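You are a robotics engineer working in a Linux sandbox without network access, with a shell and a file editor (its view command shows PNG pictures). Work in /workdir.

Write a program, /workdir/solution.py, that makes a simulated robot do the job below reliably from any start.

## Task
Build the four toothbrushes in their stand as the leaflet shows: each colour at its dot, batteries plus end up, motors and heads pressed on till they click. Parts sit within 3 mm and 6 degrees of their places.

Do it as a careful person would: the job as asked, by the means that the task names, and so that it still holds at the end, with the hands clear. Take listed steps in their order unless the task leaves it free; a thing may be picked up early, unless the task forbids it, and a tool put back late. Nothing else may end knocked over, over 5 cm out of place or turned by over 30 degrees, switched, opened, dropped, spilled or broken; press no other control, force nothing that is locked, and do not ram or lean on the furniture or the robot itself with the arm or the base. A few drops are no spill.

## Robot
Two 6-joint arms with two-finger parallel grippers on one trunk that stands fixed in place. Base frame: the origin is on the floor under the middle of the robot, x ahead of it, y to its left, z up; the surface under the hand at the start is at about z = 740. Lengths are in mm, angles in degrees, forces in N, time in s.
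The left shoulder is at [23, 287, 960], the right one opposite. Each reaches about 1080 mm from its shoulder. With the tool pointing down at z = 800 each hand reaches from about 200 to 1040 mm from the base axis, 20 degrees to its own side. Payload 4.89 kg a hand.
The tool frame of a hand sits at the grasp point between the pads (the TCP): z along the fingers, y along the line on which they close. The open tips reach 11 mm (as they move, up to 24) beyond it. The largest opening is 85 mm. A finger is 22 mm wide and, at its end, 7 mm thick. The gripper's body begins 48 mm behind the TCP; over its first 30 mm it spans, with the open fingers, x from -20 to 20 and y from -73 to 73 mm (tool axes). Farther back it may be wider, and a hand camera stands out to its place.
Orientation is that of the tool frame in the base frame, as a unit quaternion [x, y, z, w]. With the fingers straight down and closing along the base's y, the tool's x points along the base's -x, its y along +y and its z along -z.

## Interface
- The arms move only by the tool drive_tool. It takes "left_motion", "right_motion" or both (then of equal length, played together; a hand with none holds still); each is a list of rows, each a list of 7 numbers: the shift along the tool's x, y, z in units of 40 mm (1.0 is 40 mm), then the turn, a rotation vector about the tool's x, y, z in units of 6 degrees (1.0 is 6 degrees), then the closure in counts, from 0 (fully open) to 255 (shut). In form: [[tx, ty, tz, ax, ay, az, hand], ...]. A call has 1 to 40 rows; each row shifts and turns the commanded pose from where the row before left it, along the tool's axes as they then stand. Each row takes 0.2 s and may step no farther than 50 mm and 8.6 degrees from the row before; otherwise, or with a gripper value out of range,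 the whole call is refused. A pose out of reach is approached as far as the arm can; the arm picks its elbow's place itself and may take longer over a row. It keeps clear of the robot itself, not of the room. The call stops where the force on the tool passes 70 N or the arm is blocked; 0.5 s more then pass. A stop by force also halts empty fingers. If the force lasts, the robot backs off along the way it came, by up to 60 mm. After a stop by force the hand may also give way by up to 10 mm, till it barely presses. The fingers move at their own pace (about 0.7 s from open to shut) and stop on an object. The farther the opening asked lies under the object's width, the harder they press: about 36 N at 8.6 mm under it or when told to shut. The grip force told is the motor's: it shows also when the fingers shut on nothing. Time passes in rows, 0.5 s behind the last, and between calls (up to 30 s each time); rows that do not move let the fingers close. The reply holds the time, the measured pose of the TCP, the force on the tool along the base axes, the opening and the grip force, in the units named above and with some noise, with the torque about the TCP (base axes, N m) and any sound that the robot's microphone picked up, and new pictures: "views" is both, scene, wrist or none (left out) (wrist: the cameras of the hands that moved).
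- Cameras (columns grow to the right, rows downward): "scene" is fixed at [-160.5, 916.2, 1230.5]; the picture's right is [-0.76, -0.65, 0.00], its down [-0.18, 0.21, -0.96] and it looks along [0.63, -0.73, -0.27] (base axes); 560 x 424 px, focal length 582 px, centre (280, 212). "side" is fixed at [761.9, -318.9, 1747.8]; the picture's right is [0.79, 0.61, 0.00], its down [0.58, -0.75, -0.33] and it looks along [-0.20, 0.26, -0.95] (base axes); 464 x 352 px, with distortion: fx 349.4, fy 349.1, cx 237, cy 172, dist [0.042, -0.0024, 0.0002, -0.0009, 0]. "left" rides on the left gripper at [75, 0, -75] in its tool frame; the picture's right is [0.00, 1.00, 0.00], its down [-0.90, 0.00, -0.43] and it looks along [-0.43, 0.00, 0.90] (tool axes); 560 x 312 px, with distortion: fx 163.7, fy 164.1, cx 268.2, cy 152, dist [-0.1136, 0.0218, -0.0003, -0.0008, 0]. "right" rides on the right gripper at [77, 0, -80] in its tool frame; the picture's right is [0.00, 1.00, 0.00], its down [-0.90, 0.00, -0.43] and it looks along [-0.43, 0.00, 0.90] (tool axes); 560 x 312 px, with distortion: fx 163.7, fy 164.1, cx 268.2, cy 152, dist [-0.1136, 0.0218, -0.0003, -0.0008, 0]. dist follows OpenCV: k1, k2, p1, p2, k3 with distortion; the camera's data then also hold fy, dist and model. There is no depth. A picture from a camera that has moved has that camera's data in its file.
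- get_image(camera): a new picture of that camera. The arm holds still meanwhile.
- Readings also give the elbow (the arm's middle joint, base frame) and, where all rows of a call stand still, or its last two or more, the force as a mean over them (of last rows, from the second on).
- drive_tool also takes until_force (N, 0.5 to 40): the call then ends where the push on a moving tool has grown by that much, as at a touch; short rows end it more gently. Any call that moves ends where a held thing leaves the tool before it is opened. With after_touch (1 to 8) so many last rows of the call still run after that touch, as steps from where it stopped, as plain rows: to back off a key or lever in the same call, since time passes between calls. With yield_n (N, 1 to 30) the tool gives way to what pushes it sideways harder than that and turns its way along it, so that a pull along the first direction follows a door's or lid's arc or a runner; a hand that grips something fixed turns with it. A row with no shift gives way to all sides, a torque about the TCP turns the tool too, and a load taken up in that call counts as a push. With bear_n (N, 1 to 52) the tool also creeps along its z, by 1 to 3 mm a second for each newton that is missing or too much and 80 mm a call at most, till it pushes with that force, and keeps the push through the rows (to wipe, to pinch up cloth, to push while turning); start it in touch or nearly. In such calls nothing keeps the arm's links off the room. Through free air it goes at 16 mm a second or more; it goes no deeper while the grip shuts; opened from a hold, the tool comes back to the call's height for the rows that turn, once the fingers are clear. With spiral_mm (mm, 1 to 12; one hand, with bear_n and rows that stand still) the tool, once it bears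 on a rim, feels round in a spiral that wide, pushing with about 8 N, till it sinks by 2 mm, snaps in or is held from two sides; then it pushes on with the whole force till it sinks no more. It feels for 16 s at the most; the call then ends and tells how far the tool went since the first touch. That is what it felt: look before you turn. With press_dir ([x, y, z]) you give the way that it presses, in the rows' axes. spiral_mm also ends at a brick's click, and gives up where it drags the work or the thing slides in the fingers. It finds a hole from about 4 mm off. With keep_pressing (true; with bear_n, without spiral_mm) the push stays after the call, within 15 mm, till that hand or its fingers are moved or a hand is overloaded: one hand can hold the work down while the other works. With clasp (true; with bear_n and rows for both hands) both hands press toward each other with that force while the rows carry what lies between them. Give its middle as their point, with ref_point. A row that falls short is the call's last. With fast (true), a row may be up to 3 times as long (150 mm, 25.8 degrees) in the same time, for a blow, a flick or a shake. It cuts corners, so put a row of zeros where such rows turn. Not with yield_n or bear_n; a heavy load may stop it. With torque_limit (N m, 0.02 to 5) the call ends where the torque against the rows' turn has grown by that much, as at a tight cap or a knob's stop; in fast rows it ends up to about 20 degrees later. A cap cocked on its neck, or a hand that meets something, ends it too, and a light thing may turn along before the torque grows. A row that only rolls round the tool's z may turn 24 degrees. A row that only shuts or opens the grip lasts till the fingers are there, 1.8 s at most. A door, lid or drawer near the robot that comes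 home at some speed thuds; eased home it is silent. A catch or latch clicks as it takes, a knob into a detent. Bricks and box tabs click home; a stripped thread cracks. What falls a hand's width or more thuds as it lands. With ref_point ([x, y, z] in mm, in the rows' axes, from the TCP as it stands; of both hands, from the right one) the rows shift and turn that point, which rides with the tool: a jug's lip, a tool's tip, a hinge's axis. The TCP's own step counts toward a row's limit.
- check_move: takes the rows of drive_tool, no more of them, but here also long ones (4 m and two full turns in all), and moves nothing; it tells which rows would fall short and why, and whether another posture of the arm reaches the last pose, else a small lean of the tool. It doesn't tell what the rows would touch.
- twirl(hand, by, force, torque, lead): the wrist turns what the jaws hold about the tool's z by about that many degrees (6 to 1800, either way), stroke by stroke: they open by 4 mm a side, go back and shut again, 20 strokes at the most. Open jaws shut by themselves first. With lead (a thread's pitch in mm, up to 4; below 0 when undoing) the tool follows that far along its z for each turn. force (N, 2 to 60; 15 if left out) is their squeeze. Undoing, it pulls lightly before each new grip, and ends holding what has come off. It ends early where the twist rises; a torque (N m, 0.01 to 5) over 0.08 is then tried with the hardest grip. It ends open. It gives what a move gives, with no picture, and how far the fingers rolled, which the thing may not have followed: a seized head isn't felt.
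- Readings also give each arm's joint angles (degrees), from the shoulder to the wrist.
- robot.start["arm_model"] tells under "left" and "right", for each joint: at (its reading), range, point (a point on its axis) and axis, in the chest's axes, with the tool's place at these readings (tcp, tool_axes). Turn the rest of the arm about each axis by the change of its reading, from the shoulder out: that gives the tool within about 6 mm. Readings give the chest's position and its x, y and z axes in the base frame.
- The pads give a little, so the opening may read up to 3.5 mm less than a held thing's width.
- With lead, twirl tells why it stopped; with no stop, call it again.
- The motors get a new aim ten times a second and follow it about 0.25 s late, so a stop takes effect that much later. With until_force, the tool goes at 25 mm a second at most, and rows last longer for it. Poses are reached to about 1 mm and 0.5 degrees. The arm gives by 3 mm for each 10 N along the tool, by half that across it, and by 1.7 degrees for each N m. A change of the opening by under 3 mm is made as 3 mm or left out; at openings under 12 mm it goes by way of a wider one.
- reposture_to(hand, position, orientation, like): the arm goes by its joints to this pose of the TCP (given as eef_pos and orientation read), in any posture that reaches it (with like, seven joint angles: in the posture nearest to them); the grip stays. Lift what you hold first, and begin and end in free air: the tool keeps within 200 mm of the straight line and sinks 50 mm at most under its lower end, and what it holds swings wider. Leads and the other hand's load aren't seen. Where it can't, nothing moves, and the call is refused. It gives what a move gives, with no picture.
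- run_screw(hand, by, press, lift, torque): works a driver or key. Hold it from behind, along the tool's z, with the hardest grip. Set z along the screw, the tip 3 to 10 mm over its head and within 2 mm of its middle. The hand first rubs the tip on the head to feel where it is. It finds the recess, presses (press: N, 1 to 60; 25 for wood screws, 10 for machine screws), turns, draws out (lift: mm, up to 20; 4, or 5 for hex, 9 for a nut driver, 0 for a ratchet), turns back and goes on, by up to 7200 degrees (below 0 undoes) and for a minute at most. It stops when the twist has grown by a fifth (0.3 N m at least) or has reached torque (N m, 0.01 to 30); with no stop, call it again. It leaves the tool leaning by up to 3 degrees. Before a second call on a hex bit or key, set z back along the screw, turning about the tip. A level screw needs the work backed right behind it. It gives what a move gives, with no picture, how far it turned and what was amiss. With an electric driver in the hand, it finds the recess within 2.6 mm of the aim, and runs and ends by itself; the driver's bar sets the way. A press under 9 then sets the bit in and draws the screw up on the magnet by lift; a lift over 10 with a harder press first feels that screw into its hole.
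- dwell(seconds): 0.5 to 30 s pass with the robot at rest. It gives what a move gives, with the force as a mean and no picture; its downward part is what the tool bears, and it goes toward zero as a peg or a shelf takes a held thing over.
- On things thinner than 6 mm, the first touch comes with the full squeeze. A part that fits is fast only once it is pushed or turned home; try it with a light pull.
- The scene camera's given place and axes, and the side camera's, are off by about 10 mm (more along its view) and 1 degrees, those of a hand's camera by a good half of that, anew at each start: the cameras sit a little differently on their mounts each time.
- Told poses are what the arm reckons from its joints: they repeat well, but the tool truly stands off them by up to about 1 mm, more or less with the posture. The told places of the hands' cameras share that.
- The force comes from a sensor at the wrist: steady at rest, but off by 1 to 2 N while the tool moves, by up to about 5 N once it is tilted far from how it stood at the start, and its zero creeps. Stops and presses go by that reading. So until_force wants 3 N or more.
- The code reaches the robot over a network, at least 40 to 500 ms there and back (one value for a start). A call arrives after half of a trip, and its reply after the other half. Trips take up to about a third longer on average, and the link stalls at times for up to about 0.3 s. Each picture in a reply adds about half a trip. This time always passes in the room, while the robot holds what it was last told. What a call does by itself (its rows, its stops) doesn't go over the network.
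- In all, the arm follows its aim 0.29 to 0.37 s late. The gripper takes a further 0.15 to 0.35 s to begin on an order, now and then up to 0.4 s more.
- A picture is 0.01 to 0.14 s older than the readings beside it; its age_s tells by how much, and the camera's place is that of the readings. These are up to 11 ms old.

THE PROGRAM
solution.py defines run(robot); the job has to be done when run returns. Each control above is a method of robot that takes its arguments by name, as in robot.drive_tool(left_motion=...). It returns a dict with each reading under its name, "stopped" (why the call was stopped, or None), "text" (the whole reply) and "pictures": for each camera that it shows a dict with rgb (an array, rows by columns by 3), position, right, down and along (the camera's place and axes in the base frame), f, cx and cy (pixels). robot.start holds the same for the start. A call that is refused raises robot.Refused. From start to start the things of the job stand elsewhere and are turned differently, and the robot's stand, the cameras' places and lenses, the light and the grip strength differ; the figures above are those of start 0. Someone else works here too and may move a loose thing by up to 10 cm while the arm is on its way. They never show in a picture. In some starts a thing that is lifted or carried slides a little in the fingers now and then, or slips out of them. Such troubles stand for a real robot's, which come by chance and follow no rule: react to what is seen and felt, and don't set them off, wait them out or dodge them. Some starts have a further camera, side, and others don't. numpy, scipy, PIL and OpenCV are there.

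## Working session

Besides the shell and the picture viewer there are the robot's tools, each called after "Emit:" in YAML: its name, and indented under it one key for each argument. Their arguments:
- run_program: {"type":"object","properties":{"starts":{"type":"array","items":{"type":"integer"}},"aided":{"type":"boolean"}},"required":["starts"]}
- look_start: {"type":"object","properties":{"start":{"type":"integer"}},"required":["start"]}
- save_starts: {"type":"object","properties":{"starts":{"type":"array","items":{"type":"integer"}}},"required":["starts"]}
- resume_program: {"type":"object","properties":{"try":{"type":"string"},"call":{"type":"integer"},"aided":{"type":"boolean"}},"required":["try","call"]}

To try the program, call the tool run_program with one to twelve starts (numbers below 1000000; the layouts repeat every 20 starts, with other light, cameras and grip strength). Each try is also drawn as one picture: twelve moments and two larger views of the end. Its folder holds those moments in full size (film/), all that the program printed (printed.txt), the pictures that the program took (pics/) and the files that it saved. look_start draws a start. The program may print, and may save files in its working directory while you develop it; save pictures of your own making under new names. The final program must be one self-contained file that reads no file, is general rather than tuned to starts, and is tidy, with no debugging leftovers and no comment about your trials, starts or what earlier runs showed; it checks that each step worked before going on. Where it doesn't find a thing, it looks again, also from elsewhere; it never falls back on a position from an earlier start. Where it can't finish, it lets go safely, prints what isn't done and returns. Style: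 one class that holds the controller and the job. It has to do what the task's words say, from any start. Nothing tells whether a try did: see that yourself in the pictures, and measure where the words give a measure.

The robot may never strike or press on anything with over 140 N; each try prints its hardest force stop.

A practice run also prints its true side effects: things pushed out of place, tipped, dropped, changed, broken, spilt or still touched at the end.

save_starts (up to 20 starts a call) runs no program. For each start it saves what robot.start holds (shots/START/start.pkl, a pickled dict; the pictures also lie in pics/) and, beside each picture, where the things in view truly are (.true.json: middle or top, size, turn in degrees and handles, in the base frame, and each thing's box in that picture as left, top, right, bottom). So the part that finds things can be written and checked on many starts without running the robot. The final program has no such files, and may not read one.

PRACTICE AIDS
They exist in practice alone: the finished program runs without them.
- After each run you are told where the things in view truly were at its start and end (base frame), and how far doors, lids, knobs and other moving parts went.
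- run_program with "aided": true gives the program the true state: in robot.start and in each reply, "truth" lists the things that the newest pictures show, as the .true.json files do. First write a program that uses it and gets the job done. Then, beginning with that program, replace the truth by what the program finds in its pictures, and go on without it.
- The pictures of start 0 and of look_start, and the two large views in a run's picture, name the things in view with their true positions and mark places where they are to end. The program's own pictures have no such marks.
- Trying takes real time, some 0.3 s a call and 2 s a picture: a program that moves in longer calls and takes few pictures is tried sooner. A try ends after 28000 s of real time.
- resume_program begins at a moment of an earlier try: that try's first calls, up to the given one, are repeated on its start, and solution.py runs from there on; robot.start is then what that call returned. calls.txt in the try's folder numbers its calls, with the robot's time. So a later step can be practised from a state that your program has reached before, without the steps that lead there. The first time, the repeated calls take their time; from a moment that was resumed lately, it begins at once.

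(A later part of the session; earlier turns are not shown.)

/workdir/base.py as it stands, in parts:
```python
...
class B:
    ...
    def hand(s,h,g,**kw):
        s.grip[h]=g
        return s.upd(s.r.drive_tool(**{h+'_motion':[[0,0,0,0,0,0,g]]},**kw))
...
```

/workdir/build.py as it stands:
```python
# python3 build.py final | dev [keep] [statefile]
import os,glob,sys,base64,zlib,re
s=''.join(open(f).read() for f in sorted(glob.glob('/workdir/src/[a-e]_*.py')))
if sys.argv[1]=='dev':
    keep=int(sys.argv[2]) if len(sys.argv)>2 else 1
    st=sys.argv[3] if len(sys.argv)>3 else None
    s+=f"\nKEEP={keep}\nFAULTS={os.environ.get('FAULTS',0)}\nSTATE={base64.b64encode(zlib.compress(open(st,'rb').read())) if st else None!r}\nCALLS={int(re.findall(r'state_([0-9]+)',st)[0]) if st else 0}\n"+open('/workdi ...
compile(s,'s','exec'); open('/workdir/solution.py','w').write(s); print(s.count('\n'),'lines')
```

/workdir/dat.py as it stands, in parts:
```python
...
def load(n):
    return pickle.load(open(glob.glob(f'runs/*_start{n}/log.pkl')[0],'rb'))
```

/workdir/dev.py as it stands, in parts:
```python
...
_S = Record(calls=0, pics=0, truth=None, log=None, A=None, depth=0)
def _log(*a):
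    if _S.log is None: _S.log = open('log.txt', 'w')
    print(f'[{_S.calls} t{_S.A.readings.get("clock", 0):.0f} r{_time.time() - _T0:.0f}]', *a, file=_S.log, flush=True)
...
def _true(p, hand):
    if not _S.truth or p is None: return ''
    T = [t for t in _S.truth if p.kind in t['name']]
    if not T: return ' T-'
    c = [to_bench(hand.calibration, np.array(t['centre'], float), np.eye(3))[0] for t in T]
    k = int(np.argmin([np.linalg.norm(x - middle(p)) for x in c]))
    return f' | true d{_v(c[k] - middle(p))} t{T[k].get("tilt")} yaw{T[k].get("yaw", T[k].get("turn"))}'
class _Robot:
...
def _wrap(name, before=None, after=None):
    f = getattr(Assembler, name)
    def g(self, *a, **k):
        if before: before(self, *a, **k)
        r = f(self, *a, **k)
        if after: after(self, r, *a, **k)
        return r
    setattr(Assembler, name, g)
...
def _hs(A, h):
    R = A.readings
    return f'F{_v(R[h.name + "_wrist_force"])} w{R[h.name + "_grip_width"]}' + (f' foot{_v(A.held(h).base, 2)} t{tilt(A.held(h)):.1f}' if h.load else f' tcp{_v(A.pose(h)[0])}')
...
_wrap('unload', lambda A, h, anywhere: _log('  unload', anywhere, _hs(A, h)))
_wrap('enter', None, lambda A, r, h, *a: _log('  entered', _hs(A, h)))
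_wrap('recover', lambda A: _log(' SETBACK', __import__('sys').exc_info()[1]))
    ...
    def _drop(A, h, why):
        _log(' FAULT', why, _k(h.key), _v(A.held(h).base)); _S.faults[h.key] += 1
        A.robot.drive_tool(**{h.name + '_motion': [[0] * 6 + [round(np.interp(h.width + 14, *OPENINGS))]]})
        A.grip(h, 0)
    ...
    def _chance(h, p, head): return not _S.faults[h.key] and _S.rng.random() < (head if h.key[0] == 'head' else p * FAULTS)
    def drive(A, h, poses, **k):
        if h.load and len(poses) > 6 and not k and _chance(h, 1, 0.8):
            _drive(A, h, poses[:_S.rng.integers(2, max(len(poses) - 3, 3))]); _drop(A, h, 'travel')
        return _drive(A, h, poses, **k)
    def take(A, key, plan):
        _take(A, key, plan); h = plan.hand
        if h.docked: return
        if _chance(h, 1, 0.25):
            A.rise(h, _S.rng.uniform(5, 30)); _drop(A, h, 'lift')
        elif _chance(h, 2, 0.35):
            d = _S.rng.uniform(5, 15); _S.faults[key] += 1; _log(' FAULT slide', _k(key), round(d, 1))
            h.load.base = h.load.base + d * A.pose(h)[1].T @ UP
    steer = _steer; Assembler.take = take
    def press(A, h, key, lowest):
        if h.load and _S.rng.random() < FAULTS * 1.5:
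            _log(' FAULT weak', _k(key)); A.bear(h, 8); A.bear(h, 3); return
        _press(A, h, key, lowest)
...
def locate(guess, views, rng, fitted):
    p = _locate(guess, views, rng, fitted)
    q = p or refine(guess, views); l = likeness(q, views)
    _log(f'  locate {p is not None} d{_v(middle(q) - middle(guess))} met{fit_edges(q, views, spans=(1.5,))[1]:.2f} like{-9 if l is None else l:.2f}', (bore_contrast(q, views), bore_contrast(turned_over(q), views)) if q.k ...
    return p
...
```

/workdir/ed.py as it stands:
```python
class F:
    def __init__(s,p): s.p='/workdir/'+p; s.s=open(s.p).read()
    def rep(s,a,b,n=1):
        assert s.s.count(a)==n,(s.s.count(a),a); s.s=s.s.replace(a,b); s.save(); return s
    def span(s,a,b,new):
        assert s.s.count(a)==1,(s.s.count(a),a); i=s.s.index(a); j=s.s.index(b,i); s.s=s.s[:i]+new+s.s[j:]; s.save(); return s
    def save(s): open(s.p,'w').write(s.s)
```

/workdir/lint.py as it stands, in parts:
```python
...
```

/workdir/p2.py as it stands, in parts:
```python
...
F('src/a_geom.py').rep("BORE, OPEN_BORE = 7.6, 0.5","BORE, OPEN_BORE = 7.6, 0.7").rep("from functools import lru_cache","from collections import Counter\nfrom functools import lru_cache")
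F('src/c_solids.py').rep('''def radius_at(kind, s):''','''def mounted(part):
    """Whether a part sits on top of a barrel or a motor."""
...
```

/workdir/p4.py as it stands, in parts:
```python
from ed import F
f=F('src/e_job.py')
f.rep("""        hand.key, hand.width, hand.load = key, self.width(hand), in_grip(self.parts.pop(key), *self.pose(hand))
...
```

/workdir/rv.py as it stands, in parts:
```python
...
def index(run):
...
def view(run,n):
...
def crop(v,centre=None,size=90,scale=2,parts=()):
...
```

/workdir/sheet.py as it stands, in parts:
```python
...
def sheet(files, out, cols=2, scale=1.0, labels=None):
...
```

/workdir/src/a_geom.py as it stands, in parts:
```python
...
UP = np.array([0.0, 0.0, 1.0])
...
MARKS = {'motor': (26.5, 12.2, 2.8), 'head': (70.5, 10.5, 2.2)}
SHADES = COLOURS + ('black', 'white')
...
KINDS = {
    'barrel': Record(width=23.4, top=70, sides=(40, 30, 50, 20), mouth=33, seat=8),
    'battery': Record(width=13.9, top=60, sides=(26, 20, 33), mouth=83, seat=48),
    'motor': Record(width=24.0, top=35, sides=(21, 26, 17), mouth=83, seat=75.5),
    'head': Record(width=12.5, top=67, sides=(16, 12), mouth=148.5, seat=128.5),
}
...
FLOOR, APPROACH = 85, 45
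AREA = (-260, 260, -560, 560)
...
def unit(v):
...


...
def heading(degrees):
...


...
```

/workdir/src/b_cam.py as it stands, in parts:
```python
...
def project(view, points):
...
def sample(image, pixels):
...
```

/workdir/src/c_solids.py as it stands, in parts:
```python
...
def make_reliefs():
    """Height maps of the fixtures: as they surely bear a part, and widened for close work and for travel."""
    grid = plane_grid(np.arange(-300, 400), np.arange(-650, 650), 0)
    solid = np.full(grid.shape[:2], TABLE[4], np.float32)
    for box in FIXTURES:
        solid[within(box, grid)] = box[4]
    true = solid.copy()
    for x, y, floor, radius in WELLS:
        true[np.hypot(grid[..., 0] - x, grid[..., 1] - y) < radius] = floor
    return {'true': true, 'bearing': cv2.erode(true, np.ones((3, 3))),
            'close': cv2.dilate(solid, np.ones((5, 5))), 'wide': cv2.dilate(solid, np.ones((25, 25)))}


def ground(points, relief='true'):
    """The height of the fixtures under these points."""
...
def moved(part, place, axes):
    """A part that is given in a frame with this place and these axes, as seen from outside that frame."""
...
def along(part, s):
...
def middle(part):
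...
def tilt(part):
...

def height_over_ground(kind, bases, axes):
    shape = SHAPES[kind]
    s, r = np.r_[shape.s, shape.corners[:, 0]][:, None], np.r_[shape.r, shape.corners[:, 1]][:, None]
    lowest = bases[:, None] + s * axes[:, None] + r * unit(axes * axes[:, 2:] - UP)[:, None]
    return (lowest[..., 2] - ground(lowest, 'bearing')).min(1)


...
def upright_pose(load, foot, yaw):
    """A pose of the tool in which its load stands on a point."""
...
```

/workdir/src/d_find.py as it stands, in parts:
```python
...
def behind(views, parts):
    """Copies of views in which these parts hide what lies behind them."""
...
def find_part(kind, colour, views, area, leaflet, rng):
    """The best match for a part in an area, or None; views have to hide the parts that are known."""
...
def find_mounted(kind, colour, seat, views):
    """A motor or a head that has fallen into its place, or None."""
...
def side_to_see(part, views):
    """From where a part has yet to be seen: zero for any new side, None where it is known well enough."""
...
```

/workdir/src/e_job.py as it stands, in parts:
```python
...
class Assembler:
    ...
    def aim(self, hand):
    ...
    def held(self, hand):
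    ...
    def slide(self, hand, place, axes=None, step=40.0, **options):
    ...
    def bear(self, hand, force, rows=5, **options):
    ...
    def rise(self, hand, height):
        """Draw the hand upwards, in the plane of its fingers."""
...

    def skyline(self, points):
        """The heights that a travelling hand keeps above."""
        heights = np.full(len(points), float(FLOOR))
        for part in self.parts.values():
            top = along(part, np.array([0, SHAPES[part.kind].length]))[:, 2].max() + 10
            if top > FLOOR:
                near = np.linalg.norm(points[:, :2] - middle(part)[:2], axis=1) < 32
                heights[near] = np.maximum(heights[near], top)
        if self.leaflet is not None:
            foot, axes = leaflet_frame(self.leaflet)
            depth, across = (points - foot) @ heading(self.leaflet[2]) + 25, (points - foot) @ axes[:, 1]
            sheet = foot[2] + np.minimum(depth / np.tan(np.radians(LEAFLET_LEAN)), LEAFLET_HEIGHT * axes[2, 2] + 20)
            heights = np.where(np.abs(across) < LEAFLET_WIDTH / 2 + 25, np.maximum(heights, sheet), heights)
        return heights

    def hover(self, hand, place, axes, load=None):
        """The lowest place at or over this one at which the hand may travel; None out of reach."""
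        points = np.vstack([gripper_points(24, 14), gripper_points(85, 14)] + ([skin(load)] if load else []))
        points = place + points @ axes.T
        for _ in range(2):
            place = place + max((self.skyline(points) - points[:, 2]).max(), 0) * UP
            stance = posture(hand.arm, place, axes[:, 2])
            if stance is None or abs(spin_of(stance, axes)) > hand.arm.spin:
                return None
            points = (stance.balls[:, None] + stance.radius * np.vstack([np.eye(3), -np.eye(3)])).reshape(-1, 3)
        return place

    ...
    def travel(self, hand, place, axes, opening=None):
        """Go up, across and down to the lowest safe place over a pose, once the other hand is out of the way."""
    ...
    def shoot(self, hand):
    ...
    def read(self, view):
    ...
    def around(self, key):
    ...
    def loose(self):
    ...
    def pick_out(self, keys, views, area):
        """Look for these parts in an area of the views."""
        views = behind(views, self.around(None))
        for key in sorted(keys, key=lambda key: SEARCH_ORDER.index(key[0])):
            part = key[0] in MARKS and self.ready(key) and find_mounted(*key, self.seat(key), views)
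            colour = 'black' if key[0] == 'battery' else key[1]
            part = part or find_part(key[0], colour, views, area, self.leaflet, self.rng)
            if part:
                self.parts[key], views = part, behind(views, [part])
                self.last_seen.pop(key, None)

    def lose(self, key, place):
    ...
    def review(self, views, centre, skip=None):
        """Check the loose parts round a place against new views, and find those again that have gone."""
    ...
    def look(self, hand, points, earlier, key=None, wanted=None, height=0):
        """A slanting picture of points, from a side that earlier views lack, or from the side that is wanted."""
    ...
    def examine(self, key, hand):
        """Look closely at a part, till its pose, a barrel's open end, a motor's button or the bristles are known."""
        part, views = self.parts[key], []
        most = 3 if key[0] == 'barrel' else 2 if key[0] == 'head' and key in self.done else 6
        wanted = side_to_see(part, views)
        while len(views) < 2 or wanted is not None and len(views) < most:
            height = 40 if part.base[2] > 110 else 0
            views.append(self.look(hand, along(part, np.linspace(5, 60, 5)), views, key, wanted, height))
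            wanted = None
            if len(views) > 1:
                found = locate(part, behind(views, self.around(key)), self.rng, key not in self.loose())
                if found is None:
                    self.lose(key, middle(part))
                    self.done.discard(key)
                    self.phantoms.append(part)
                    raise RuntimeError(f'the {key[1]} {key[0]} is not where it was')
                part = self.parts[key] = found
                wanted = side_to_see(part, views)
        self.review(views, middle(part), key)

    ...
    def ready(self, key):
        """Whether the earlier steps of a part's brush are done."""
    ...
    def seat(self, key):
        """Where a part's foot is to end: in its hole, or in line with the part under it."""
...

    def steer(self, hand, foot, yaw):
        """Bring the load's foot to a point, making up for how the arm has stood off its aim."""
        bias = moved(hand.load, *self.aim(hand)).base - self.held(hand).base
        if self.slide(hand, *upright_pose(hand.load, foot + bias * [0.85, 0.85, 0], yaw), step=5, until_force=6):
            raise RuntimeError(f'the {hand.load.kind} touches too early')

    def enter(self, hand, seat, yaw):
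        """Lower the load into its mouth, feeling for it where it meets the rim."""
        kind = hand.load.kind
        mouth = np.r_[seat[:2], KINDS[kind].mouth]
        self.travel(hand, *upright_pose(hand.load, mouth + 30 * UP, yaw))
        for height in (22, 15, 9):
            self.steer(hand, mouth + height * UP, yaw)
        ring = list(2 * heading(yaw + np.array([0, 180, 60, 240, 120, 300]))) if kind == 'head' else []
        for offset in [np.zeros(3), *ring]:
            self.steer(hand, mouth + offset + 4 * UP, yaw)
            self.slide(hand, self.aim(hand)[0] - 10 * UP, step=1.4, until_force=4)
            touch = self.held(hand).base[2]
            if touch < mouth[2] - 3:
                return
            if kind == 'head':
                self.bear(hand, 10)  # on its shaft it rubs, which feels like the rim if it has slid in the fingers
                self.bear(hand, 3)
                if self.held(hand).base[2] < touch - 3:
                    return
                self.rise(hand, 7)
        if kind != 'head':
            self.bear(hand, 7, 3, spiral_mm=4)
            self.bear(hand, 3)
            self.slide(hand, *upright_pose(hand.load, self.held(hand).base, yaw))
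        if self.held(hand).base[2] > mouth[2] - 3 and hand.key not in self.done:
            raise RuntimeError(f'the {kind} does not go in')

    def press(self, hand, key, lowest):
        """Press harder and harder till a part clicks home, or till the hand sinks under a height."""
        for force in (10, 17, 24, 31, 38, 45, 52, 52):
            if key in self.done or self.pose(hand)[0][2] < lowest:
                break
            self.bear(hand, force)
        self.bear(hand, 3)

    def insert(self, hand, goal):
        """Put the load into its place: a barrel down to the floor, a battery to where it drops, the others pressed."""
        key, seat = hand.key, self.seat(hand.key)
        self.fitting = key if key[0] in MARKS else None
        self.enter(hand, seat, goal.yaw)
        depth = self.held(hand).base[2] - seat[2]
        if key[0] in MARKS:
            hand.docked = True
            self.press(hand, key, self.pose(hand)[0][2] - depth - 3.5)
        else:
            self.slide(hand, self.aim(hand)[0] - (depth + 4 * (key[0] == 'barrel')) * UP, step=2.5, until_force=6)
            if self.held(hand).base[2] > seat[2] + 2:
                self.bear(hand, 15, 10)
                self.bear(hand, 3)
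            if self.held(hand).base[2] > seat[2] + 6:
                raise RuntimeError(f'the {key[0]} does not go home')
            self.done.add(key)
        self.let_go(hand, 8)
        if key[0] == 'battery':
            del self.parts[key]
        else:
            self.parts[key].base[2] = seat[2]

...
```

```bash
cd /workdir && cat src/b_cam.py | sed -n 1,112p; sed -n 152,174p src/d_find.py
```

```text
# ---------------------------------------------------------------- cameras

def make_view(picture):
    """A picture with its lens and its told place in the base frame."""
    u, _, vt = np.linalg.svd(np.array([picture['right'], picture['down'], picture['along']]).T)
    place, axes = np.array(picture['position'], float), u @ vt
    return Record(rgb=picture['rgb'], told=(place, axes), p=place, R=axes,
                  focal=np.array([picture['f'], picture.get('fy', picture['f'])]),
                  centre=np.array([picture['cx'], picture['cy']]) - 0.5,
                  dist=np.array(picture.get('dist', np.zeros(5)), float))


def place_view(view, calibration):
    """Put a view into the bench frame. calibration: the mount's shift and turn, the bench's origin and yaw."""
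    p, R = view.told
    view.p, view.R = to_bench(calibration, p + R @ calibration[:3], R @ turn(calibration[3:6], 1))


def project(view, points):
    kind = points.dtype.type
    q = (points - view.p.astype(kind)) @ view.R.astype(kind)
    depth = np.maximum(q[..., 2], 1)
    x, y = np.clip(q[..., 0] / depth, -4, 4), np.clip(q[..., 1] / depth, -4, 4)
    k1, k2, p1, p2, k3 = view.dist.astype(kind)
    r2 = np.minimum(x * x + y * y, 7)
    gain = 1 + r2 * (k1 + r2 * (k2 + r2 * k3)) + 2 * (p1 * y + p2 * x)
    return np.stack([x * gain + p2 * r2, y * gain + p1 * r2], -1) * view.focal.astype(kind) + view.centre.astype(kind)


def sample(image, pixels):
    flat = np.ascontiguousarray(pixels, np.float32).reshape(-1, 2)
    rows = np.resize(flat, (len(flat) // 1024 + 1, 1024, 2))
    values = cv2.remap(image, rows, None, cv2.INTER_LINEAR, borderMode=cv2.BORDER_CONSTANT)
    return values.reshape((-1,) + image.shape[2:])[:len(flat)].reshape(pixels.shape[:-1] + image.shape[2:])


def in_frame(view, pixels, border=4):
    size = np.array(view.rgb.shape[1::-1])
    return np.all((pixels > border) & (pixels < size - 1 - border), axis=-1)


def plane_grid(xs, ys, z):
    x, y = np.meshgrid(xs, ys, indexing='ij')
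    return np.stack([x, y, np.full(x.shape, z)], -1).astype(np.float32)


def find_dots(view):
    """The four dots on the dark stand, in the base frame, from left to right, or None."""
    step = 1.5
    grid = plane_grid(np.arange(300, 1000, step), np.arange(-450, 450, step), TABLE_IN_BASE - TABLE[4] + DOTS[0, 2])
    image = sample(view.rgb, project(view, grid)).astype(np.float32)
    top, chroma = image.max(2), np.ptp(image, axis=2)
    response = cv2.GaussianBlur(chroma, (0, 0), 2) - cv2.GaussianBlur(chroma, (0, 0), 6)
    offset = np.hypot(*np.mgrid[-10:11, -10:11]) * step
    ring = ((offset > 10.5) & (offset < 14)).astype(np.float32)
    dark = cv2.filter2D(top, -1, ring / ring.sum()) < 0.8 * cv2.GaussianBlur(top, (0, 0), 1.5)
    even = cv2.dilate(chroma, ring.astype(np.uint8)) < 0.6 * cv2.GaussianBlur(chroma, (0, 0), 1.5)
    peaks = np.argwhere((response == ndimage.maximum_filter(response, 9)) & (response > 4) & dark & even)
    places = grid[tuple(peaks.T)].astype(float)
    best, least = None, 7.0
    for first in places:
        for last in places:
            if abs(np.linalg.norm(first - last) - 180) < 32 and first[1] - last[1] > 100:
                gaps = np.linalg.norm(np.linspace(first, last, 4)[:, None] - places, axis=2)
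                if gaps.min(1).max() < least:
                    best, least = places[gaps.argmin(1)], gaps.min(1).max()
    return best


def dot_centre(view, dot):
    """The pixel of the middle of a dot that lies near this place, or None where it isn't in plain view."""
    centre, offsets = np.array(dot, float), plane_grid(*[np.arange(-11.5, 11.6, 0.5)] * 2, 0)
    radius = np.linalg.norm(offsets, axis=2)
    for _ in range(3):
        pixels = project(view, centre + offsets)
        patch = sample(view.rgb.astype(np.float32), pixels)
        around = patch[(radius > 9.7) & (radius < 11.5)]
        contrast = patch[radius < 3.5].mean(0) - np.median(around, 0)
        share = (patch - np.median(around, 0)) @ contrast / max(contrast @ contrast, 1)
        weight = np.clip((share - 0.25) / 0.5, 0, 1) * (radius < 10)
        if not in_frame(view, pixels).all() or np.ptp(contrast) < 15 or weight.sum() < 1:
            return None
        centre += (offsets * weight[..., None]).sum((0, 1)) / weight.sum()
    round_enough = 0.7 < weight.sum() / 4 / (np.pi * DOT_RADIUS ** 2) < 1.4
    alone = np.abs(share[(radius > 9.7) & (radius < 11.5)]).max() < 0.4
    return project(view, centre) if round_enough and alone else None


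def dot_sightings(views):
    """The dots as near views that are already placed show them: (view, number of the dot, pixel)."""
    sightings = []
    for view, (k, dot) in product(views, enumerate(DOTS)):
        if np.linalg.norm(view.p - dot) < 260 and unit(view.p - dot)[2] > 0.55:
            pixel = dot_centre(view, dot)
            if pixel is not None and np.linalg.norm(pixel - project(view, dot)) < 2:
                sightings.append((view, k, pixel))
    return sightings


def adjust(sightings, calibration):
    """The calibration that best explains sightings of the dots, and the median miss in pixels."""
    def misses(x):
        out = []
        for view, k, pixel in sightings:
            place_view(view, x)
            out.append(project(view, DOTS[k]) - pixel)
        return np.concatenate(out + [x[:3] / 60, x[3:6] / 4])

    result = least_squares(misses, calibration, loss='soft_l1', f_scale=0.3, x_scale=[1, 1, 1, .3, .3, .3, 1, 1, 1, .3])
    return result.x, float(np.median(np.abs(misses(result.x)[:-6])))


    normals = np.stack([endwise + 0 * arc, outward * np.sin(arc), outward * np.cos(arc)], -1).reshape(-1, 3)
    painted = np.repeat(shape.surface[keep] == 'paint', arc.shape[1])
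    area = np.ravel(r * width * np.gradient(arc, axis=1) * 2)
    area = area / (0.8 * area[painted].sum())

    offset = view.p - bases
    front = unit(offset - np.sum(offset * axes, 1, keepdims=True) * axes)
    frames = np.stack([axes, np.cross(axes, front), front], 1).astype(np.float32)
    index, distance = look_up(view, bases[:, None].astype(np.float32) + local @ frames)
    eye = np.einsum('nij,nj->ni', frames, offset)
    shown = np.maximum(eye @ normals.T - np.sum(normals * local, 1), 0) / distance * area
    shown *= distance < view.depth[index] + 4
    verdict = view.shades[index + (np.where(painted, SHADES.index(colour), SHADES.index('white')),)] / 100
    score = (shown * verdict) @ np.where(painted, 1, 0.12)

    edged = np.isin(shape.surface, ('white', 'metal')) & (shape.outward > 0.5)
    if edged.any():
        s, r = shape.s[edged], shape.r[edged]
        gap = np.maximum(1.5, 1.4 * np.linalg.norm(offset, axis=1).mean() / view.focal[0])
        across = np.array([r + gap, np.maximum(r - gap, 0), -r - gap, np.minimum(gap - r, 0)])
        local = np.stack([s + 0 * across, across, 0 * across], -1).reshape(-1, 3).astype(np.float32)
        index, distance = look_up(view, bases[:, None].astype(np.float32) + local @ frames)
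        seen = (distance < view.depth[index] + 6).reshape(len(bases), 2, 2, -1).all(2)
```

```bash
cd /workdir && cat > t13.py <<'E'
from rv import *
V=pickle.load(open('held.pkl','rb'))
print(Counter((v.part.kind,v.top) for v in V))
ims=[];tags=[]
for kind in ('head','motor'):
    L=[v for v in V if v.part.kind==kind and v.top]
    for v in L[::max(len(L)//5,1)][:5]:
        ims.append(crop(v,along(v.part,42),110,2,[])); tags.append(v.tag)
sheet(ims,'tmp.png',5,1.0,tags)
E
python3 t13.py
```

```text
Counter({('motor', np.True_): 68, ('motor', np.False_): 58, ('head', np.True_): 51, ('barrel', np.True_): 47, ('battery', np.True_): 47, ('barrel', np.False_): 27, ('battery', np.False_): 4, ('head', np.False_): 1})
```

View /workdir/tmp.png

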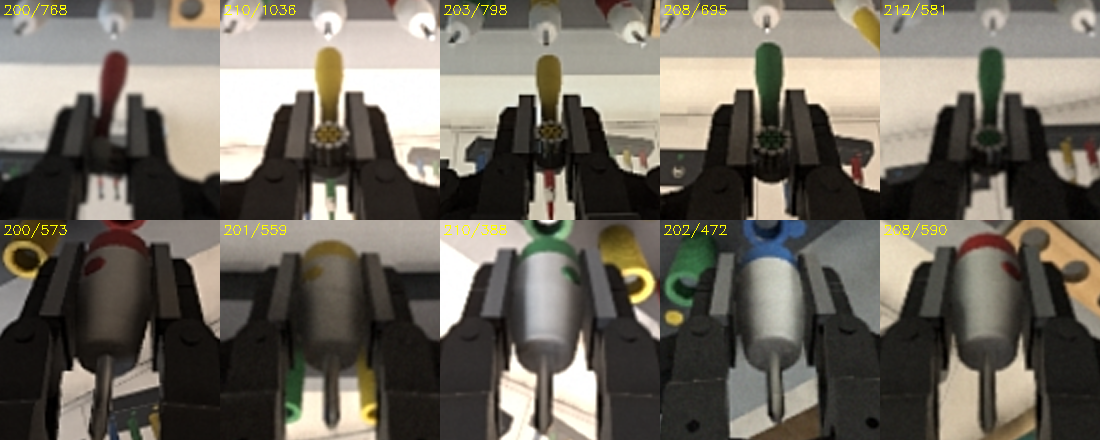

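```bash
cd /workdir && cat > t14.py <<'E'
from rv import *
V=[v for v in pickle.load(open('held.pkl','rb')) if v.part.kind=='head' and v.top]
def foot_offset(part, view):
    s = np.arange(30, -40, -0.5)
    back = unit(np.cross(np.cross(part.axis, part.base - view.p), part.axis))
    side = np.cross(part.axis, back)
    strip = along(part, s)[:, None] + 6.2 * back + np.array([-1, 0, 1])[:, None] * side
    shade = sample(view.shades[..., SHADES.index(part.colour)].astype(np.float32), project(view, strip)).mean(1)
    return s[np.cumsum(np.clip(shade, -30, 30)).argmax()], shade
out=[]
for v in V:
    d,sh=foot_offset(v.part,v); out.append(d)
print(np.round(out,1))
for v in V[::12]: print(v.part.colour,foot_offset(v.part,v)[1][::6].round())
E
python3 t14.py; sed -n '/^\[364 t872.*SETBACK/,/^\[448/p' runs/016_start315/log.txt | grep -v "steer\|guarded\|grip\|last look" | cut -c1-150 | grep -n "yellow\|locate F\|unload" | head -14
```

```text
[-23.5 -21.5 -21.5 -24.  -24.5 -23.  -21.  -23.  -22.5 -21.5 -26.  -26.
 -25.  -27.  -26.  -28.  -26.  -26.5 -25.  -22.5 -23.5 -26.5 -26.5 -25.
 -21.5 -21.  -21.5 -23.  -24.5 -23.  -24.5 -22.5 -21.  -20.  -21.  -22.
 -24.5 -23.5 -21.  -21.5 -20.5 -22.  -20.  -24.5 -23.  -23.  -22.5 -24.
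 -22.  -23.5 -23. ]
red [  82.   89.  100.  100.  100.  100.  100.  100.  100.  100.  100.  100.
  100.  100.  100.  100.  100.   88.  -19.  -99. -100. -100. -100. -100.]
green [  99.  100.  100.  100.  100.  100.  100.  100.  100.  100.  100.  100.
  100.  100.  100.  100.  100.  100.   65.  -59. -100. -100. -100. -100.]
red [ 100.  100.  100.  100.  100.  100.  100.  100.  100.  100.  100.  100.
  100.  100.  100.  100.  100.   35.  -84. -100. -100. -100. -100. -100.]
green [ 100.  100.  100.  100.  100.  100.  100.  100.  100.  100.  100.  100.
  100.  100.  100.  100.  100.  100.   30. -100. -100. -100. -100. -100.]
yellow [  92.  100.  100.  100.  100.  100.  100.  100.  100.  100.  100.  100.
  100.  100.  100.  100.  100.   70.  -65. -100. -100. -100. -100. -100.]
2:[364 t872 r936]   unload False F(-1.2,1.0,2.7) w14.0 foot(0.32,30.43,60.30) t0.3
10:[394 t934 r1013]  LOSE battery/yellow (-120.5,0.5,39.0) review
11:[394 t934 r1014]  pick_out [('battery/red', 'bat:b m(-120.0,0.6,24.5) t0.0'), ('battery/yellow', 'bat:b m(-8.2,-16.3,40.3) t90.9 a113')]
28:[443 t1039 r1141] == advance battery/yellow
29:[447 t1049 r1150]   locate False d(-0.9,-0.2,-0.4) met0.73 like-9.00 
30:[447 t1049 r1150]  LOSE battery/yellow (-8.2,-16.3,40.3) examine
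31:[447 t1049 r1150]  SETBACK the yellow battery is not where it was
32:[447 t1049 r1150] == advance battery/yellow
33:[453 t1070 r1168]  pick_out [('battery/yellow', 'None')]
34:[455 t1074 r1171]   inside battery/yellow False
35:[455 t1074 r1171]  search_all battery/yellow
40:[493 t1141 r1239]  pick_out [('battery/yellow', 'None'), ('motor/red', 'mot:r m(62.3,-180.2,12.5) t87.4 a-97'), ('motor/yellow', 'mot:y m(47.8,-368.4,
41:[493 t1141 r1239]  SETBACK the yellow battery is not to be found
42:[493 t1141 r1239] == advance battery/yellow
```

```bash
cd /workdir && sed -n 1,84p src/d_find.py; grep -n "^\[44[3-7]\|^\[5[23][0-9] " runs/016_start315/log.txt | grep "locate\|pick_out" | cut -c1-140
```

```text
# ---------------------------------------------------------------- finding things

def pixel_rays(view):
    rows, columns = view.rgb.shape[:2]
    pixels = np.stack(np.meshgrid(np.arange(columns), np.arange(rows)), -1).reshape(-1, 1, 2).astype(np.float32)
    lens = np.array([[view.focal[0], 0, view.centre[0]], [0, view.focal[1], view.centre[1]], [0, 0, 1]])
    flat = cv2.undistortPointsIter(pixels, lens, view.dist, None, None, (cv2.TERM_CRITERIA_COUNT, 25, 0))
    return unit(np.dstack([flat.reshape(rows, columns, 2), np.ones((rows, columns))])).astype(np.float32)


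def gripper_mask(view, place, axes, opening):
    """The pixels that the hand's own fingers cover."""
    points = gripper_points(round(opening), 3.0)
    points = points[(np.abs(points[:, 0]) < 22) & (points[:, 2] > -78)]
    pixels = project(view, place + points @ axes.T)
    mask = np.zeros(view.rgb.shape[:2], np.uint8)
    for column, row in np.round(pixels[in_frame(view, pixels, -8)]).astype(int):
        cv2.circle(mask, (column, row), 6, 1, -1)
    return cv2.morphologyEx(mask, cv2.MORPH_CLOSE, np.ones((19, 19))).astype(bool)


def board_colour(views):
    patch = plane_grid(np.arange(-185, -60, 5), np.arange(-130, 140, 5), 0).reshape(-1, 3)
    pixels = [project(view, patch) for view in views]
    return np.median(np.vstack([sample(view.rgb, at)[in_frame(view, at) & (at[:, 1] < view.centre[1])]
                                for view, at in zip(views, pixels)]), 0)


def read_view(view, rays, covered, grey, leaflet):
    """Add to a view how far each pixel sees, and how much it speaks for (+) or against (-) each shade."""
    ways = rays @ view.R.T.astype(np.float32)
    eye = view.p.astype(np.float32)
    inverse = 1 / np.where(np.abs(ways) < 1e-6, 1e-6, ways)
    depth = np.full(ways.shape[:2], 2000, np.float32)
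    for x0, x1, y0, y1, top in FIXTURES:
        a, b = (np.float32([x0, y0, -40]) - eye) * inverse, (np.float32([x1, y1, top]) - eye) * inverse
        low, high = np.minimum(a, b), np.maximum(a, b)
        near = np.maximum(np.maximum(low[..., 0], low[..., 1]), low[..., 2])
        hit = (near > 0) & (near < np.minimum(np.minimum(high[..., 0], high[..., 1]), high[..., 2])) & (near < depth)
        depth[hit] = near[hit]
    hits = eye + ways * depth[..., None]
    busy = ~within(TABLE, hits, -3) | within(TRAY, hits, 12)
    if leaflet is not None:
        foot, axes = leaflet_frame(leaflet)
        reach = (foot - eye) @ axes[:, 0] / np.maximum(ways @ axes[:, 0], 1e-6)
        sheet = (reach > 0) & (reach < depth) & (leaflet_gap(leaflet, eye + ways * reach[..., None]) < 1)
        depth[sheet] = reach[sheet]
        busy |= sheet
    dots = within((DOTS[0, 0], DOTS[0, 0], DOTS[-1, 1], DOTS[0, 1]), hits, 10) & (hits[..., 2] > STAND[4] - 1)
    holes_and_walls = np.abs(hits[..., 2] - ground(hits + ways * 0.2)) > 0.6
    holes_and_walls = cv2.dilate(holes_and_walls.astype(np.uint8), np.ones((5, 5))).astype(bool)

    logs = np.log((cv2.GaussianBlur(view.rgb.astype(np.float32), (0, 0), 0.6) + 4) / np.float32(grey + 4))
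    red, green, blue = np.moveaxis(logs, 2, 0)
    a, b, level = 0.866 * (red - green), (red + green) / 2 - blue, np.maximum(np.maximum(red, green), blue)
    dark, neutral = ramp(level, -0.3, -0.9), ramp(np.hypot(a, b), 0.42, 0.22)
    on_stand = within(STAND, hits, 2)
    black = ramp(level + 0.5 * on_stand, -0.4, -0.85) * neutral
    black = cv2.morphologyEx(black.astype(np.float32), cv2.MORPH_CLOSE, np.ones((3, 3)))
    white = (0.5 * ramp(level, -0.7, -0.25) + 0.5 * ramp(level, -0.1, 0.45)) * neutral
    a, b = a * (1 + 0.8 * dark), b * (1 + 0.8 * dark)
    colours = np.stack([ramp(a - 0.4 * b, 0.14, 0.32) * ramp(a, 0.15, 0.3),
                        ramp(b - 2.4 * a, 0.15, 0.36) * ramp(b, 0.33, 0.52) * ramp(a + 0.1 * b, -0.15, -0.03),
                        ramp(-a, 0.1, 0.22) * ramp(b - 0.7 * a, 0.08, 0.22) * ramp(-a - 0.3 * b, -0.05, 0.1),
                        ramp(-0.5 * a - 0.87 * b, 0.2, 0.38) * ramp(np.abs(a - 0.58 * b), 0.3, 0.18)], -1)
    colours *= ramp(level, -2.0, -1.5)[..., None]
    shades = np.dstack([colours - (1 - colours) * (1 - 0.7 * dark * neutral)[..., None], 2 * black - 1, 2 * white - 1])
    for channels, doubtful in ((slice(0, 4), busy | dots), (slice(4, 5), busy | holes_and_walls)):
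        shades[doubtful, channels] = np.minimum(shades[doubtful, channels], 0.3)
    view.shades = np.round(100 * shades).astype(np.int8)
    view.level = np.round(50 * (red + green + blue) / 3).clip(-127, 127).astype(np.int8)
    view.depth = np.where(covered, 0, depth).astype(np.int16)


def dot_colours(views):
    """The colours of the dots, from left to right."""
    marks = sum(sample(view.shades[..., :4].astype(np.float32), project(view, DOTS)) for view in views)
    return [COLOURS[k] for k in linear_sum_assignment(-marks)[1]]


def look_up(view, points):
    """The pixels of points, as indices, and the points' distances; far away where they are out of the picture."""
    pixels = project(view, points)
    inside = in_frame(view, pixels, 1)
293:[443 t1039 r1139]   locate True d(-0.3,0.1,0.0) met0.93 like0.74 (np.float64(2.1094417523574345), None)
296:[447 t1049 r1150]   locate False d(-0.9,-0.2,-0.4) met0.73 like-9.00 
311:[527 t1216 r1309]  pick_out [('battery/yellow', 'bat:b m(-14.5,-15.4,44.7) t101.3 a97'), ('motor/red', 'mot:r m(62.0,-180.1,12.9) t86.7 
312:[531 t1235 r1324]   locate False d(4.0,3.3,-3.5) met0.71 like0.89 
316:[537 t1256 r1341]  pick_out [('battery/yellow', 'None')]
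```

```bash
cd /workdir && grep -B9 -A9 "SETBACK the green barrel is not where" runs/016_start315/log.txt | grep -v "steer\|guarded" | cut -c1-190; grep -B3 -A3 "SETBACK the green barrel is not where" runs/016_start314/log.txt | cut -c1-170;  grep -B3 -A3 "SETBACK the red motor is not where" runs/016_start316/log.txt | cut -c1-170
```

```text
[123 t303 r308]   last look d(-0.1,-1.5,-0.1) met0.80 like0.89  | true d(0.4,0.2,-1.5) t91 yaw-30.0
[125 t309 r312]   grip 0 F(-0.8,0.1,-0.2) w24.0 tcp(-100.8,81.2,29.1)
[130 t324 r331]   grip 35 F(-0.6,0.4,-0.5) w35.6 tcp(-82.2,78.2,62.8)
[131 t326 r353] == advance barrel/green
[135 t358 r376]   locate False d(-2.4,2.2,5.6) met0.36 like-0.71 (np.float64(0.08409178256988525), None)
[135 t358 r376]  LOSE barrel/green (-80.5,79.2,45.5) examine
[135 t358 r376]  SETBACK the green barrel is not where it was
[135 t358 r377] == advance barrel/yellow
[142 t377 r392]  pick_out [('barrel/green', 'bar:g m(-107.6,120.2,12.1) t90.6 a41')]
[146 t389 r401]   locate True d(-1.0,-0.6,1.6) met0.86 like0.86 (None, np.float64(0.6020215749740601))
[146 t389 r401]  examined barrel/yellow left [144, 146] bar:y m(141.9,277.4,0.1) t90.8 a-4  | true d(0.2,-0.9,-1.5) t91 yaw87.0
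[146 t389 r402]  plan left m-2.8 slant90 roll0 down1 open39 gap5.0 {'upright': False, 'spot': '(-160,20,0)', 'yaw': 30.0, 'cost': 0.0}
[149 t397 r407]   last look d(-1.2,-0.7,0.2) met0.95 like0.87  | true d(0.2,-0.9,-1.5) t91 yaw87.0
[151 t402 r411]   grip 0 F(-0.3,0.4,-0.3) w24.0 tcp(144.0,277.5,16.5)
[134 t299 r288] == advance barrel/green
[138 t311 r298]   locate False d(1.3,1.0,-0.2) met0.79 like0.87 (np.float64(-0.08957491557025286), None)
[138 t311 r298]  LOSE barrel/green (51.4,89.1,32.2) examine
[138 t311 r298]  SETBACK the green barrel is not where it was
[138 t311 r300] == advance barrel/blue
[145 t329 r314]  pick_out [('barrel/green', 'bar:g m(53.3,90.1,32.8) t129.4 a0')]
[149 t338 r321]   locate True d(-1.0,-0.3,-0.2) met0.95 like0.94 (None, None)
[535 t1001 r1114]  pick_out [('motor/red', 'mot:r m(-1.2,88.6,114.6) t0.0')]
[540 t1010 r1122]   locate False d(0.1,2.0,-0.8) met0.45 like0.45 
[540 t1010 r1122]  LOSE motor/red (-1.2,88.6,114.6) examine
[540 t1010 r1122]  SETBACK the red motor is not where it was
[540 t1010 r1122] == advance motor/red
[546 t1023 r1135]  pick_out [('motor/red', 'mot:r m(-83.8,28.6,36.5) t0.0')]
[550 t1033 r1144]   locate True d(-0.5,-0.0,-0.0) met0.71 like1.34 
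```

```bash
cd /workdir && cat > p5.py <<'E'
from ed import F
f=F('src/c_solids.py')
f.rep("""    return {'true': true, 'bearing': cv2.erode(true, np.ones((3, 3))),
""","""    return {'true': true, 'shrunk': cv2.erode(true, np.ones((3, 3))), 'grown': cv2.dilate(true, np.ones((5, 5))),
""")
f.rep('"""Height maps of the fixtures: as they surely bear a part, and widened for close work and for travel."""','"""Height maps of the fixtures: within the doubt about their edges, and widened for close work and for travel."""')
f.rep("""def height_over_ground(kind, bases, axes):
""","""def height_over_ground(kind, bases, axes):
    \"\"\"The gaps under parts in these poses. At an edge, the level that fits better counts.\"\"\"
""")
f.rep("""    return (lowest[..., 2] - ground(lowest, 'bearing')).min(1)
""","""    gaps = [(lowest[..., 2] - ground(lowest, relief)).min(1) for relief in ('shrunk', 'grown')]
    return np.where(np.abs(gaps[0]) < np.abs(gaps[1]) + 1, *gaps)
""")
f=F('src/d_find.py')
f.s=f.s.rstrip('\n')+'''


def slide_of(part, view):
    """How far a held head lies beyond its pose, along its axis, going by where its colour ends."""
    s = np.arange(30, -40, -0.5)
    side = unit(np.cross(part.axis, view.p - part.base))
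    strip = along(part, s)[:, None] + 5 * np.cross(side, part.axis) + np.outer([-1, 0, 1], side)
    shade = sample(view.shades[..., SHADES.index(part.colour)].astype(np.float32), project(view, strip)).mean(1)
    return -s[np.cumsum(np.clip(shade, -30, 30)).argmax()]
'''; f.save()
f=F('src/e_job.py')
f.rep('''    def skyline(self, points):
        """The heights that a travelling hand keeps above."""''','''    def skyline(self, points, margin):
        """The heights that a travelling hand keeps above, with this margin over the parts."""''')
f.rep("[:, 2].max() + 10\n            if top > FLOOR","[:, 2].max() + margin\n            if top > FLOOR")
f.rep("max((self.skyline(points) - points[:, 2]).max(), 0)","max((self.skyline(points, 25 if load else 10) - points[:, 2]).max(), 0)")
f.rep("""            part = key[0] in MARKS and self.ready(key) and find_mounted(*key, self.seat(key), views)
            colour = 'black' if key[0] == 'battery' else key[1]
            part = part or find_part(key[0], colour, views, area, self.leaflet, self.rng)
""","""            colour = 'black' if key[0] == 'battery' else key[1]
            part = find_part(key[0], colour, views, area, self.leaflet, self.rng)
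            if not part and key[0] in MARKS and self.ready(key):
                part = find_mounted(*key, self.seat(key), views)
""")
f.span("        part, views = self.parts[key], []\n        most = 3","        self.review(views, middle(part), key)",'''        part, views, found = self.parts[key], [], None
        most = 3 if key[0] == 'barrel' else 2 if key[0] == 'head' and key in self.done else 6
        wanted = side_to_see(part, views)
        while len(views) < (most if found else 3) and (not found or wanted is not None):
            height = 40 if part.base[2] > 110 else 0
            views.append(self.look(hand, along(part, np.linspace(5, 60, 5)), views, key, wanted, height))
            found = len(views) > 1 and locate(part, behind(views, self.around(key)), self.rng, key not in self.loose())
            part = self.parts[key] = found or part
            wanted = side_to_see(part, views) if found else None
        if not found:
            self.lose(key, middle(part))
            self.done.discard(key)
            self.phantoms.append(part)
            raise RuntimeError(f'the {key[1]} {key[0]} is not where it was')
''')
f.span("    def steer(self, hand, foot, yaw):","    def press(self, hand, key, lowest):",'''    def steer(self, hand, foot, yaw):
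        """Bring the load's foot to a point, making up for how the arm has stood off its aim. Tells of a touch."""
        bias = moved(hand.load, *self.aim(hand)).base - self.held(hand).base
        return self.slide(hand, *upright_pose(hand.load, foot + bias * [0.85, 0.85, 0], yaw), step=5, until_force=6)

    def enter_hole(self, hand, mouth, yaw):
        """Lower the load into its hole, feeling for that in a spiral where it meets the rim."""
        if any(self.steer(hand, mouth + height * UP, yaw) for height in (22, 15, 9, 4)):
            raise RuntimeError(f'the {hand.load.kind} touches too early')
        self.slide(hand, self.aim(hand)[0] - 10 * UP, step=1.4, until_force=4)
        if self.held(hand).base[2] > mouth[2] - 3:
            self.bear(hand, 7, 3, spiral_mm=4)
            self.bear(hand, 3)
            self.slide(hand, *upright_pose(hand.load, self.held(hand).base, yaw))
        if self.held(hand).base[2] > mouth[2] - 3 and hand.key not in self.done:
            raise RuntimeError(f'the {hand.load.kind} does not go in')

    def enter_shaft(self, hand, mouth, yaw):
        """Lower a head over its shaft, trying round about where it meets the tip.

        A head that has slid in the fingers rubs on the shaft early, which feels the same: a look tells them apart.
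        """
        heights = (22, 15, 9, 4)
        for offset in [*np.zeros((2, 3)), *2 * heading(yaw + np.array([0, 180, 60, 240, 120, 300]))]:
            if not any(self.steer(hand, mouth + offset + height * UP, yaw) for height in heights):
                self.slide(hand, self.aim(hand)[0] - 11 * UP, step=1.4, until_force=4)
            if self.held(hand).base[2] > mouth[2] - 4:
                slid = slide_of(self.held(hand), self.read(self.shoot(hand)))
                hand.load.base = along(hand.load, -slid * (slid > 4))
            if self.held(hand).base[2] <= mouth[2] - 4:
                return
            self.rise(hand, 9)
            heights = (6, 4)
        raise RuntimeError('the head does not go on')

''')
f.rep("""        self.enter(hand, seat, goal.yaw)
""","""        mouth = np.r_[seat[:2], KINDS[key[0]].mouth]
        self.travel(hand, *upright_pose(hand.load, mouth + 30 * UP, goal.yaw))
        (self.enter_shaft if key[0] == 'head' else self.enter_hole)(hand, mouth, goal.yaw)
""")
f=F('dev.py')
f.rep("_wrap('enter', None, lambda A, r, h, *a: _log('  entered', _hs(A, h)))","for _n in ('enter_hole', 'enter_shaft'): _wrap(_n, None, lambda A, r, h, *a: _log('  entered', _hs(A, h)))\n_slide_of = slide_of\ndef slide_of(p, v):\n    d = _slide_of(p, v); _log('  slide_of', d, _true(p, v.hand)); return d")
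f.span("        if _chance(h, 1, 0.25):","    steer = _steer","        if _chance(h, 2, 0.55):\n            A.rise(h, _S.rng.uniform(5, 26)); _drop(A, h, 'lift')\n")
f.rep("_chance(h, 1, 0.8)","_chance(h, 1, 0.5)")
E
python3 p5.py && python3 - <<'E'
import sys; sys.path.insert(0,'/workdir')
from rv import *
V=[v for v in pickle.load(open('held.pkl','rb')) if v.part.kind=='head' and v.top]
print(np.round([slide_of(v.part,v) for v in V],1))
R='016_start318'; D=index(R)
ns=[n for n,d in D.items() if d['why']=='sweep' and n<70]
views=[view(R,n) for n in ns]; d=D[max(n for n in D if n<75)]
others=[p for k,p in d['parts'].items()]
rng=np.random.default_rng(0)
p=find_part('battery','black',behind(views,others),AREA,list(D.values())[-1]['leaflet'],rng); print(p and (middle(p),tilt(p)))
E
```

```text
[ 0.5 -1.  -1.   1.   1.5 -0.  -1.   1.   0.5 -0.   1.5  1.5 -0.   1.5
  1.   2.5  1.   2.5  1.  -1.  -0.5  1.5  2.   1.5 -0.  -0.  -0.   1.5
  2.5  1.   2.   1.  -1.  -1.5 -1.  -0.   2.   0.5 -0.   0.5 -0.5  0.5
 -1.5  1.  -0.   1.   1.   1.5 -0.   1.   1. ]
(array([-197.11194867,  318.1850646 ,   24.49905995]), np.float64(2.2588727439225506e-06))
```

```bash
cd /workdir; nproc; (for a in "100 101 102 103 104" "105 106 107 108 109" "110 111 112 113 114" "115 116 117 118 119"; do python3 t_find.py $a > o_${a:0:3}.txt 2>&1 & done; wait); cat o_1*.txt | cut -c1-160 | head -40; FAULTS=0.06 python3 build.py dev 2 && python3 lint.py | tail -1
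```

```text
2
100  barrelred NONE
1900 lines
unknown attrs [] long []
```

```bash
cd /workdir && cat t_find.py; wc -l o_1*.txt
```

```text
from offl import *
AREA=(-260,260,-560,560)
res={}
for n in map(int,sys.argv[1:]):
    rng=np.random.default_rng(0); t0=time.time()
    D,V,leaf,m=prep(n,rng); t1=time.time()
    S=[v for v in V if v.tag=='survey']; parts=[]; W=S; s=''
    for kind in ('barrel','head','motor','battery'):
        for colour in (COLOURS if kind!='battery' else ['black']*4):
            p=find_part(kind,colour,W,AREA,leaf,rng); mark=0
            if p is None: s+=f' {kind}{colour} NONE'; continue
            near=sorted(W,key=lambda v:np.linalg.norm(v.p-middle(p)))[:6]
            if kind=='barrel' and p.axis[2]<-.7: p=make_part(kind,colour,along(p,75),-p.axis)
            T=[t for t in D['things'] if kind in t['name']]; e=[np.linalg.norm(np.array(t['centre'])-D['O']-middle(p)) for t in T]; t=T[np.argmin(e)]
            dt=tilt(p)-t['tilt']; p.mark=mark; p.truth=t
            bad=min(e)>4 or abs(dt)>10; p.like=likeness(p,near) or -9; p.met=fit_edges(p,near,spans=(1.5,))[1]; p.bad=bad
            if bad: s+=f' {kind[:3]}{colour[0]} {mark:.2f}/{p.like:.2f}/{p.met:.2f} !!{min(e):.0f},{dt:.0f} at {middle(p).round()}'
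            parts.append(p); W=behind(W,[p])
    if s: print(n,s,flush=True)
    pickle.dump((leaf,parts),open(f'v/parts{n}.pkl','wb'))
 1 o_100.txt
 0 o_105.txt
 0 o_110.txt
 0 o_115.txt
 1 total
```

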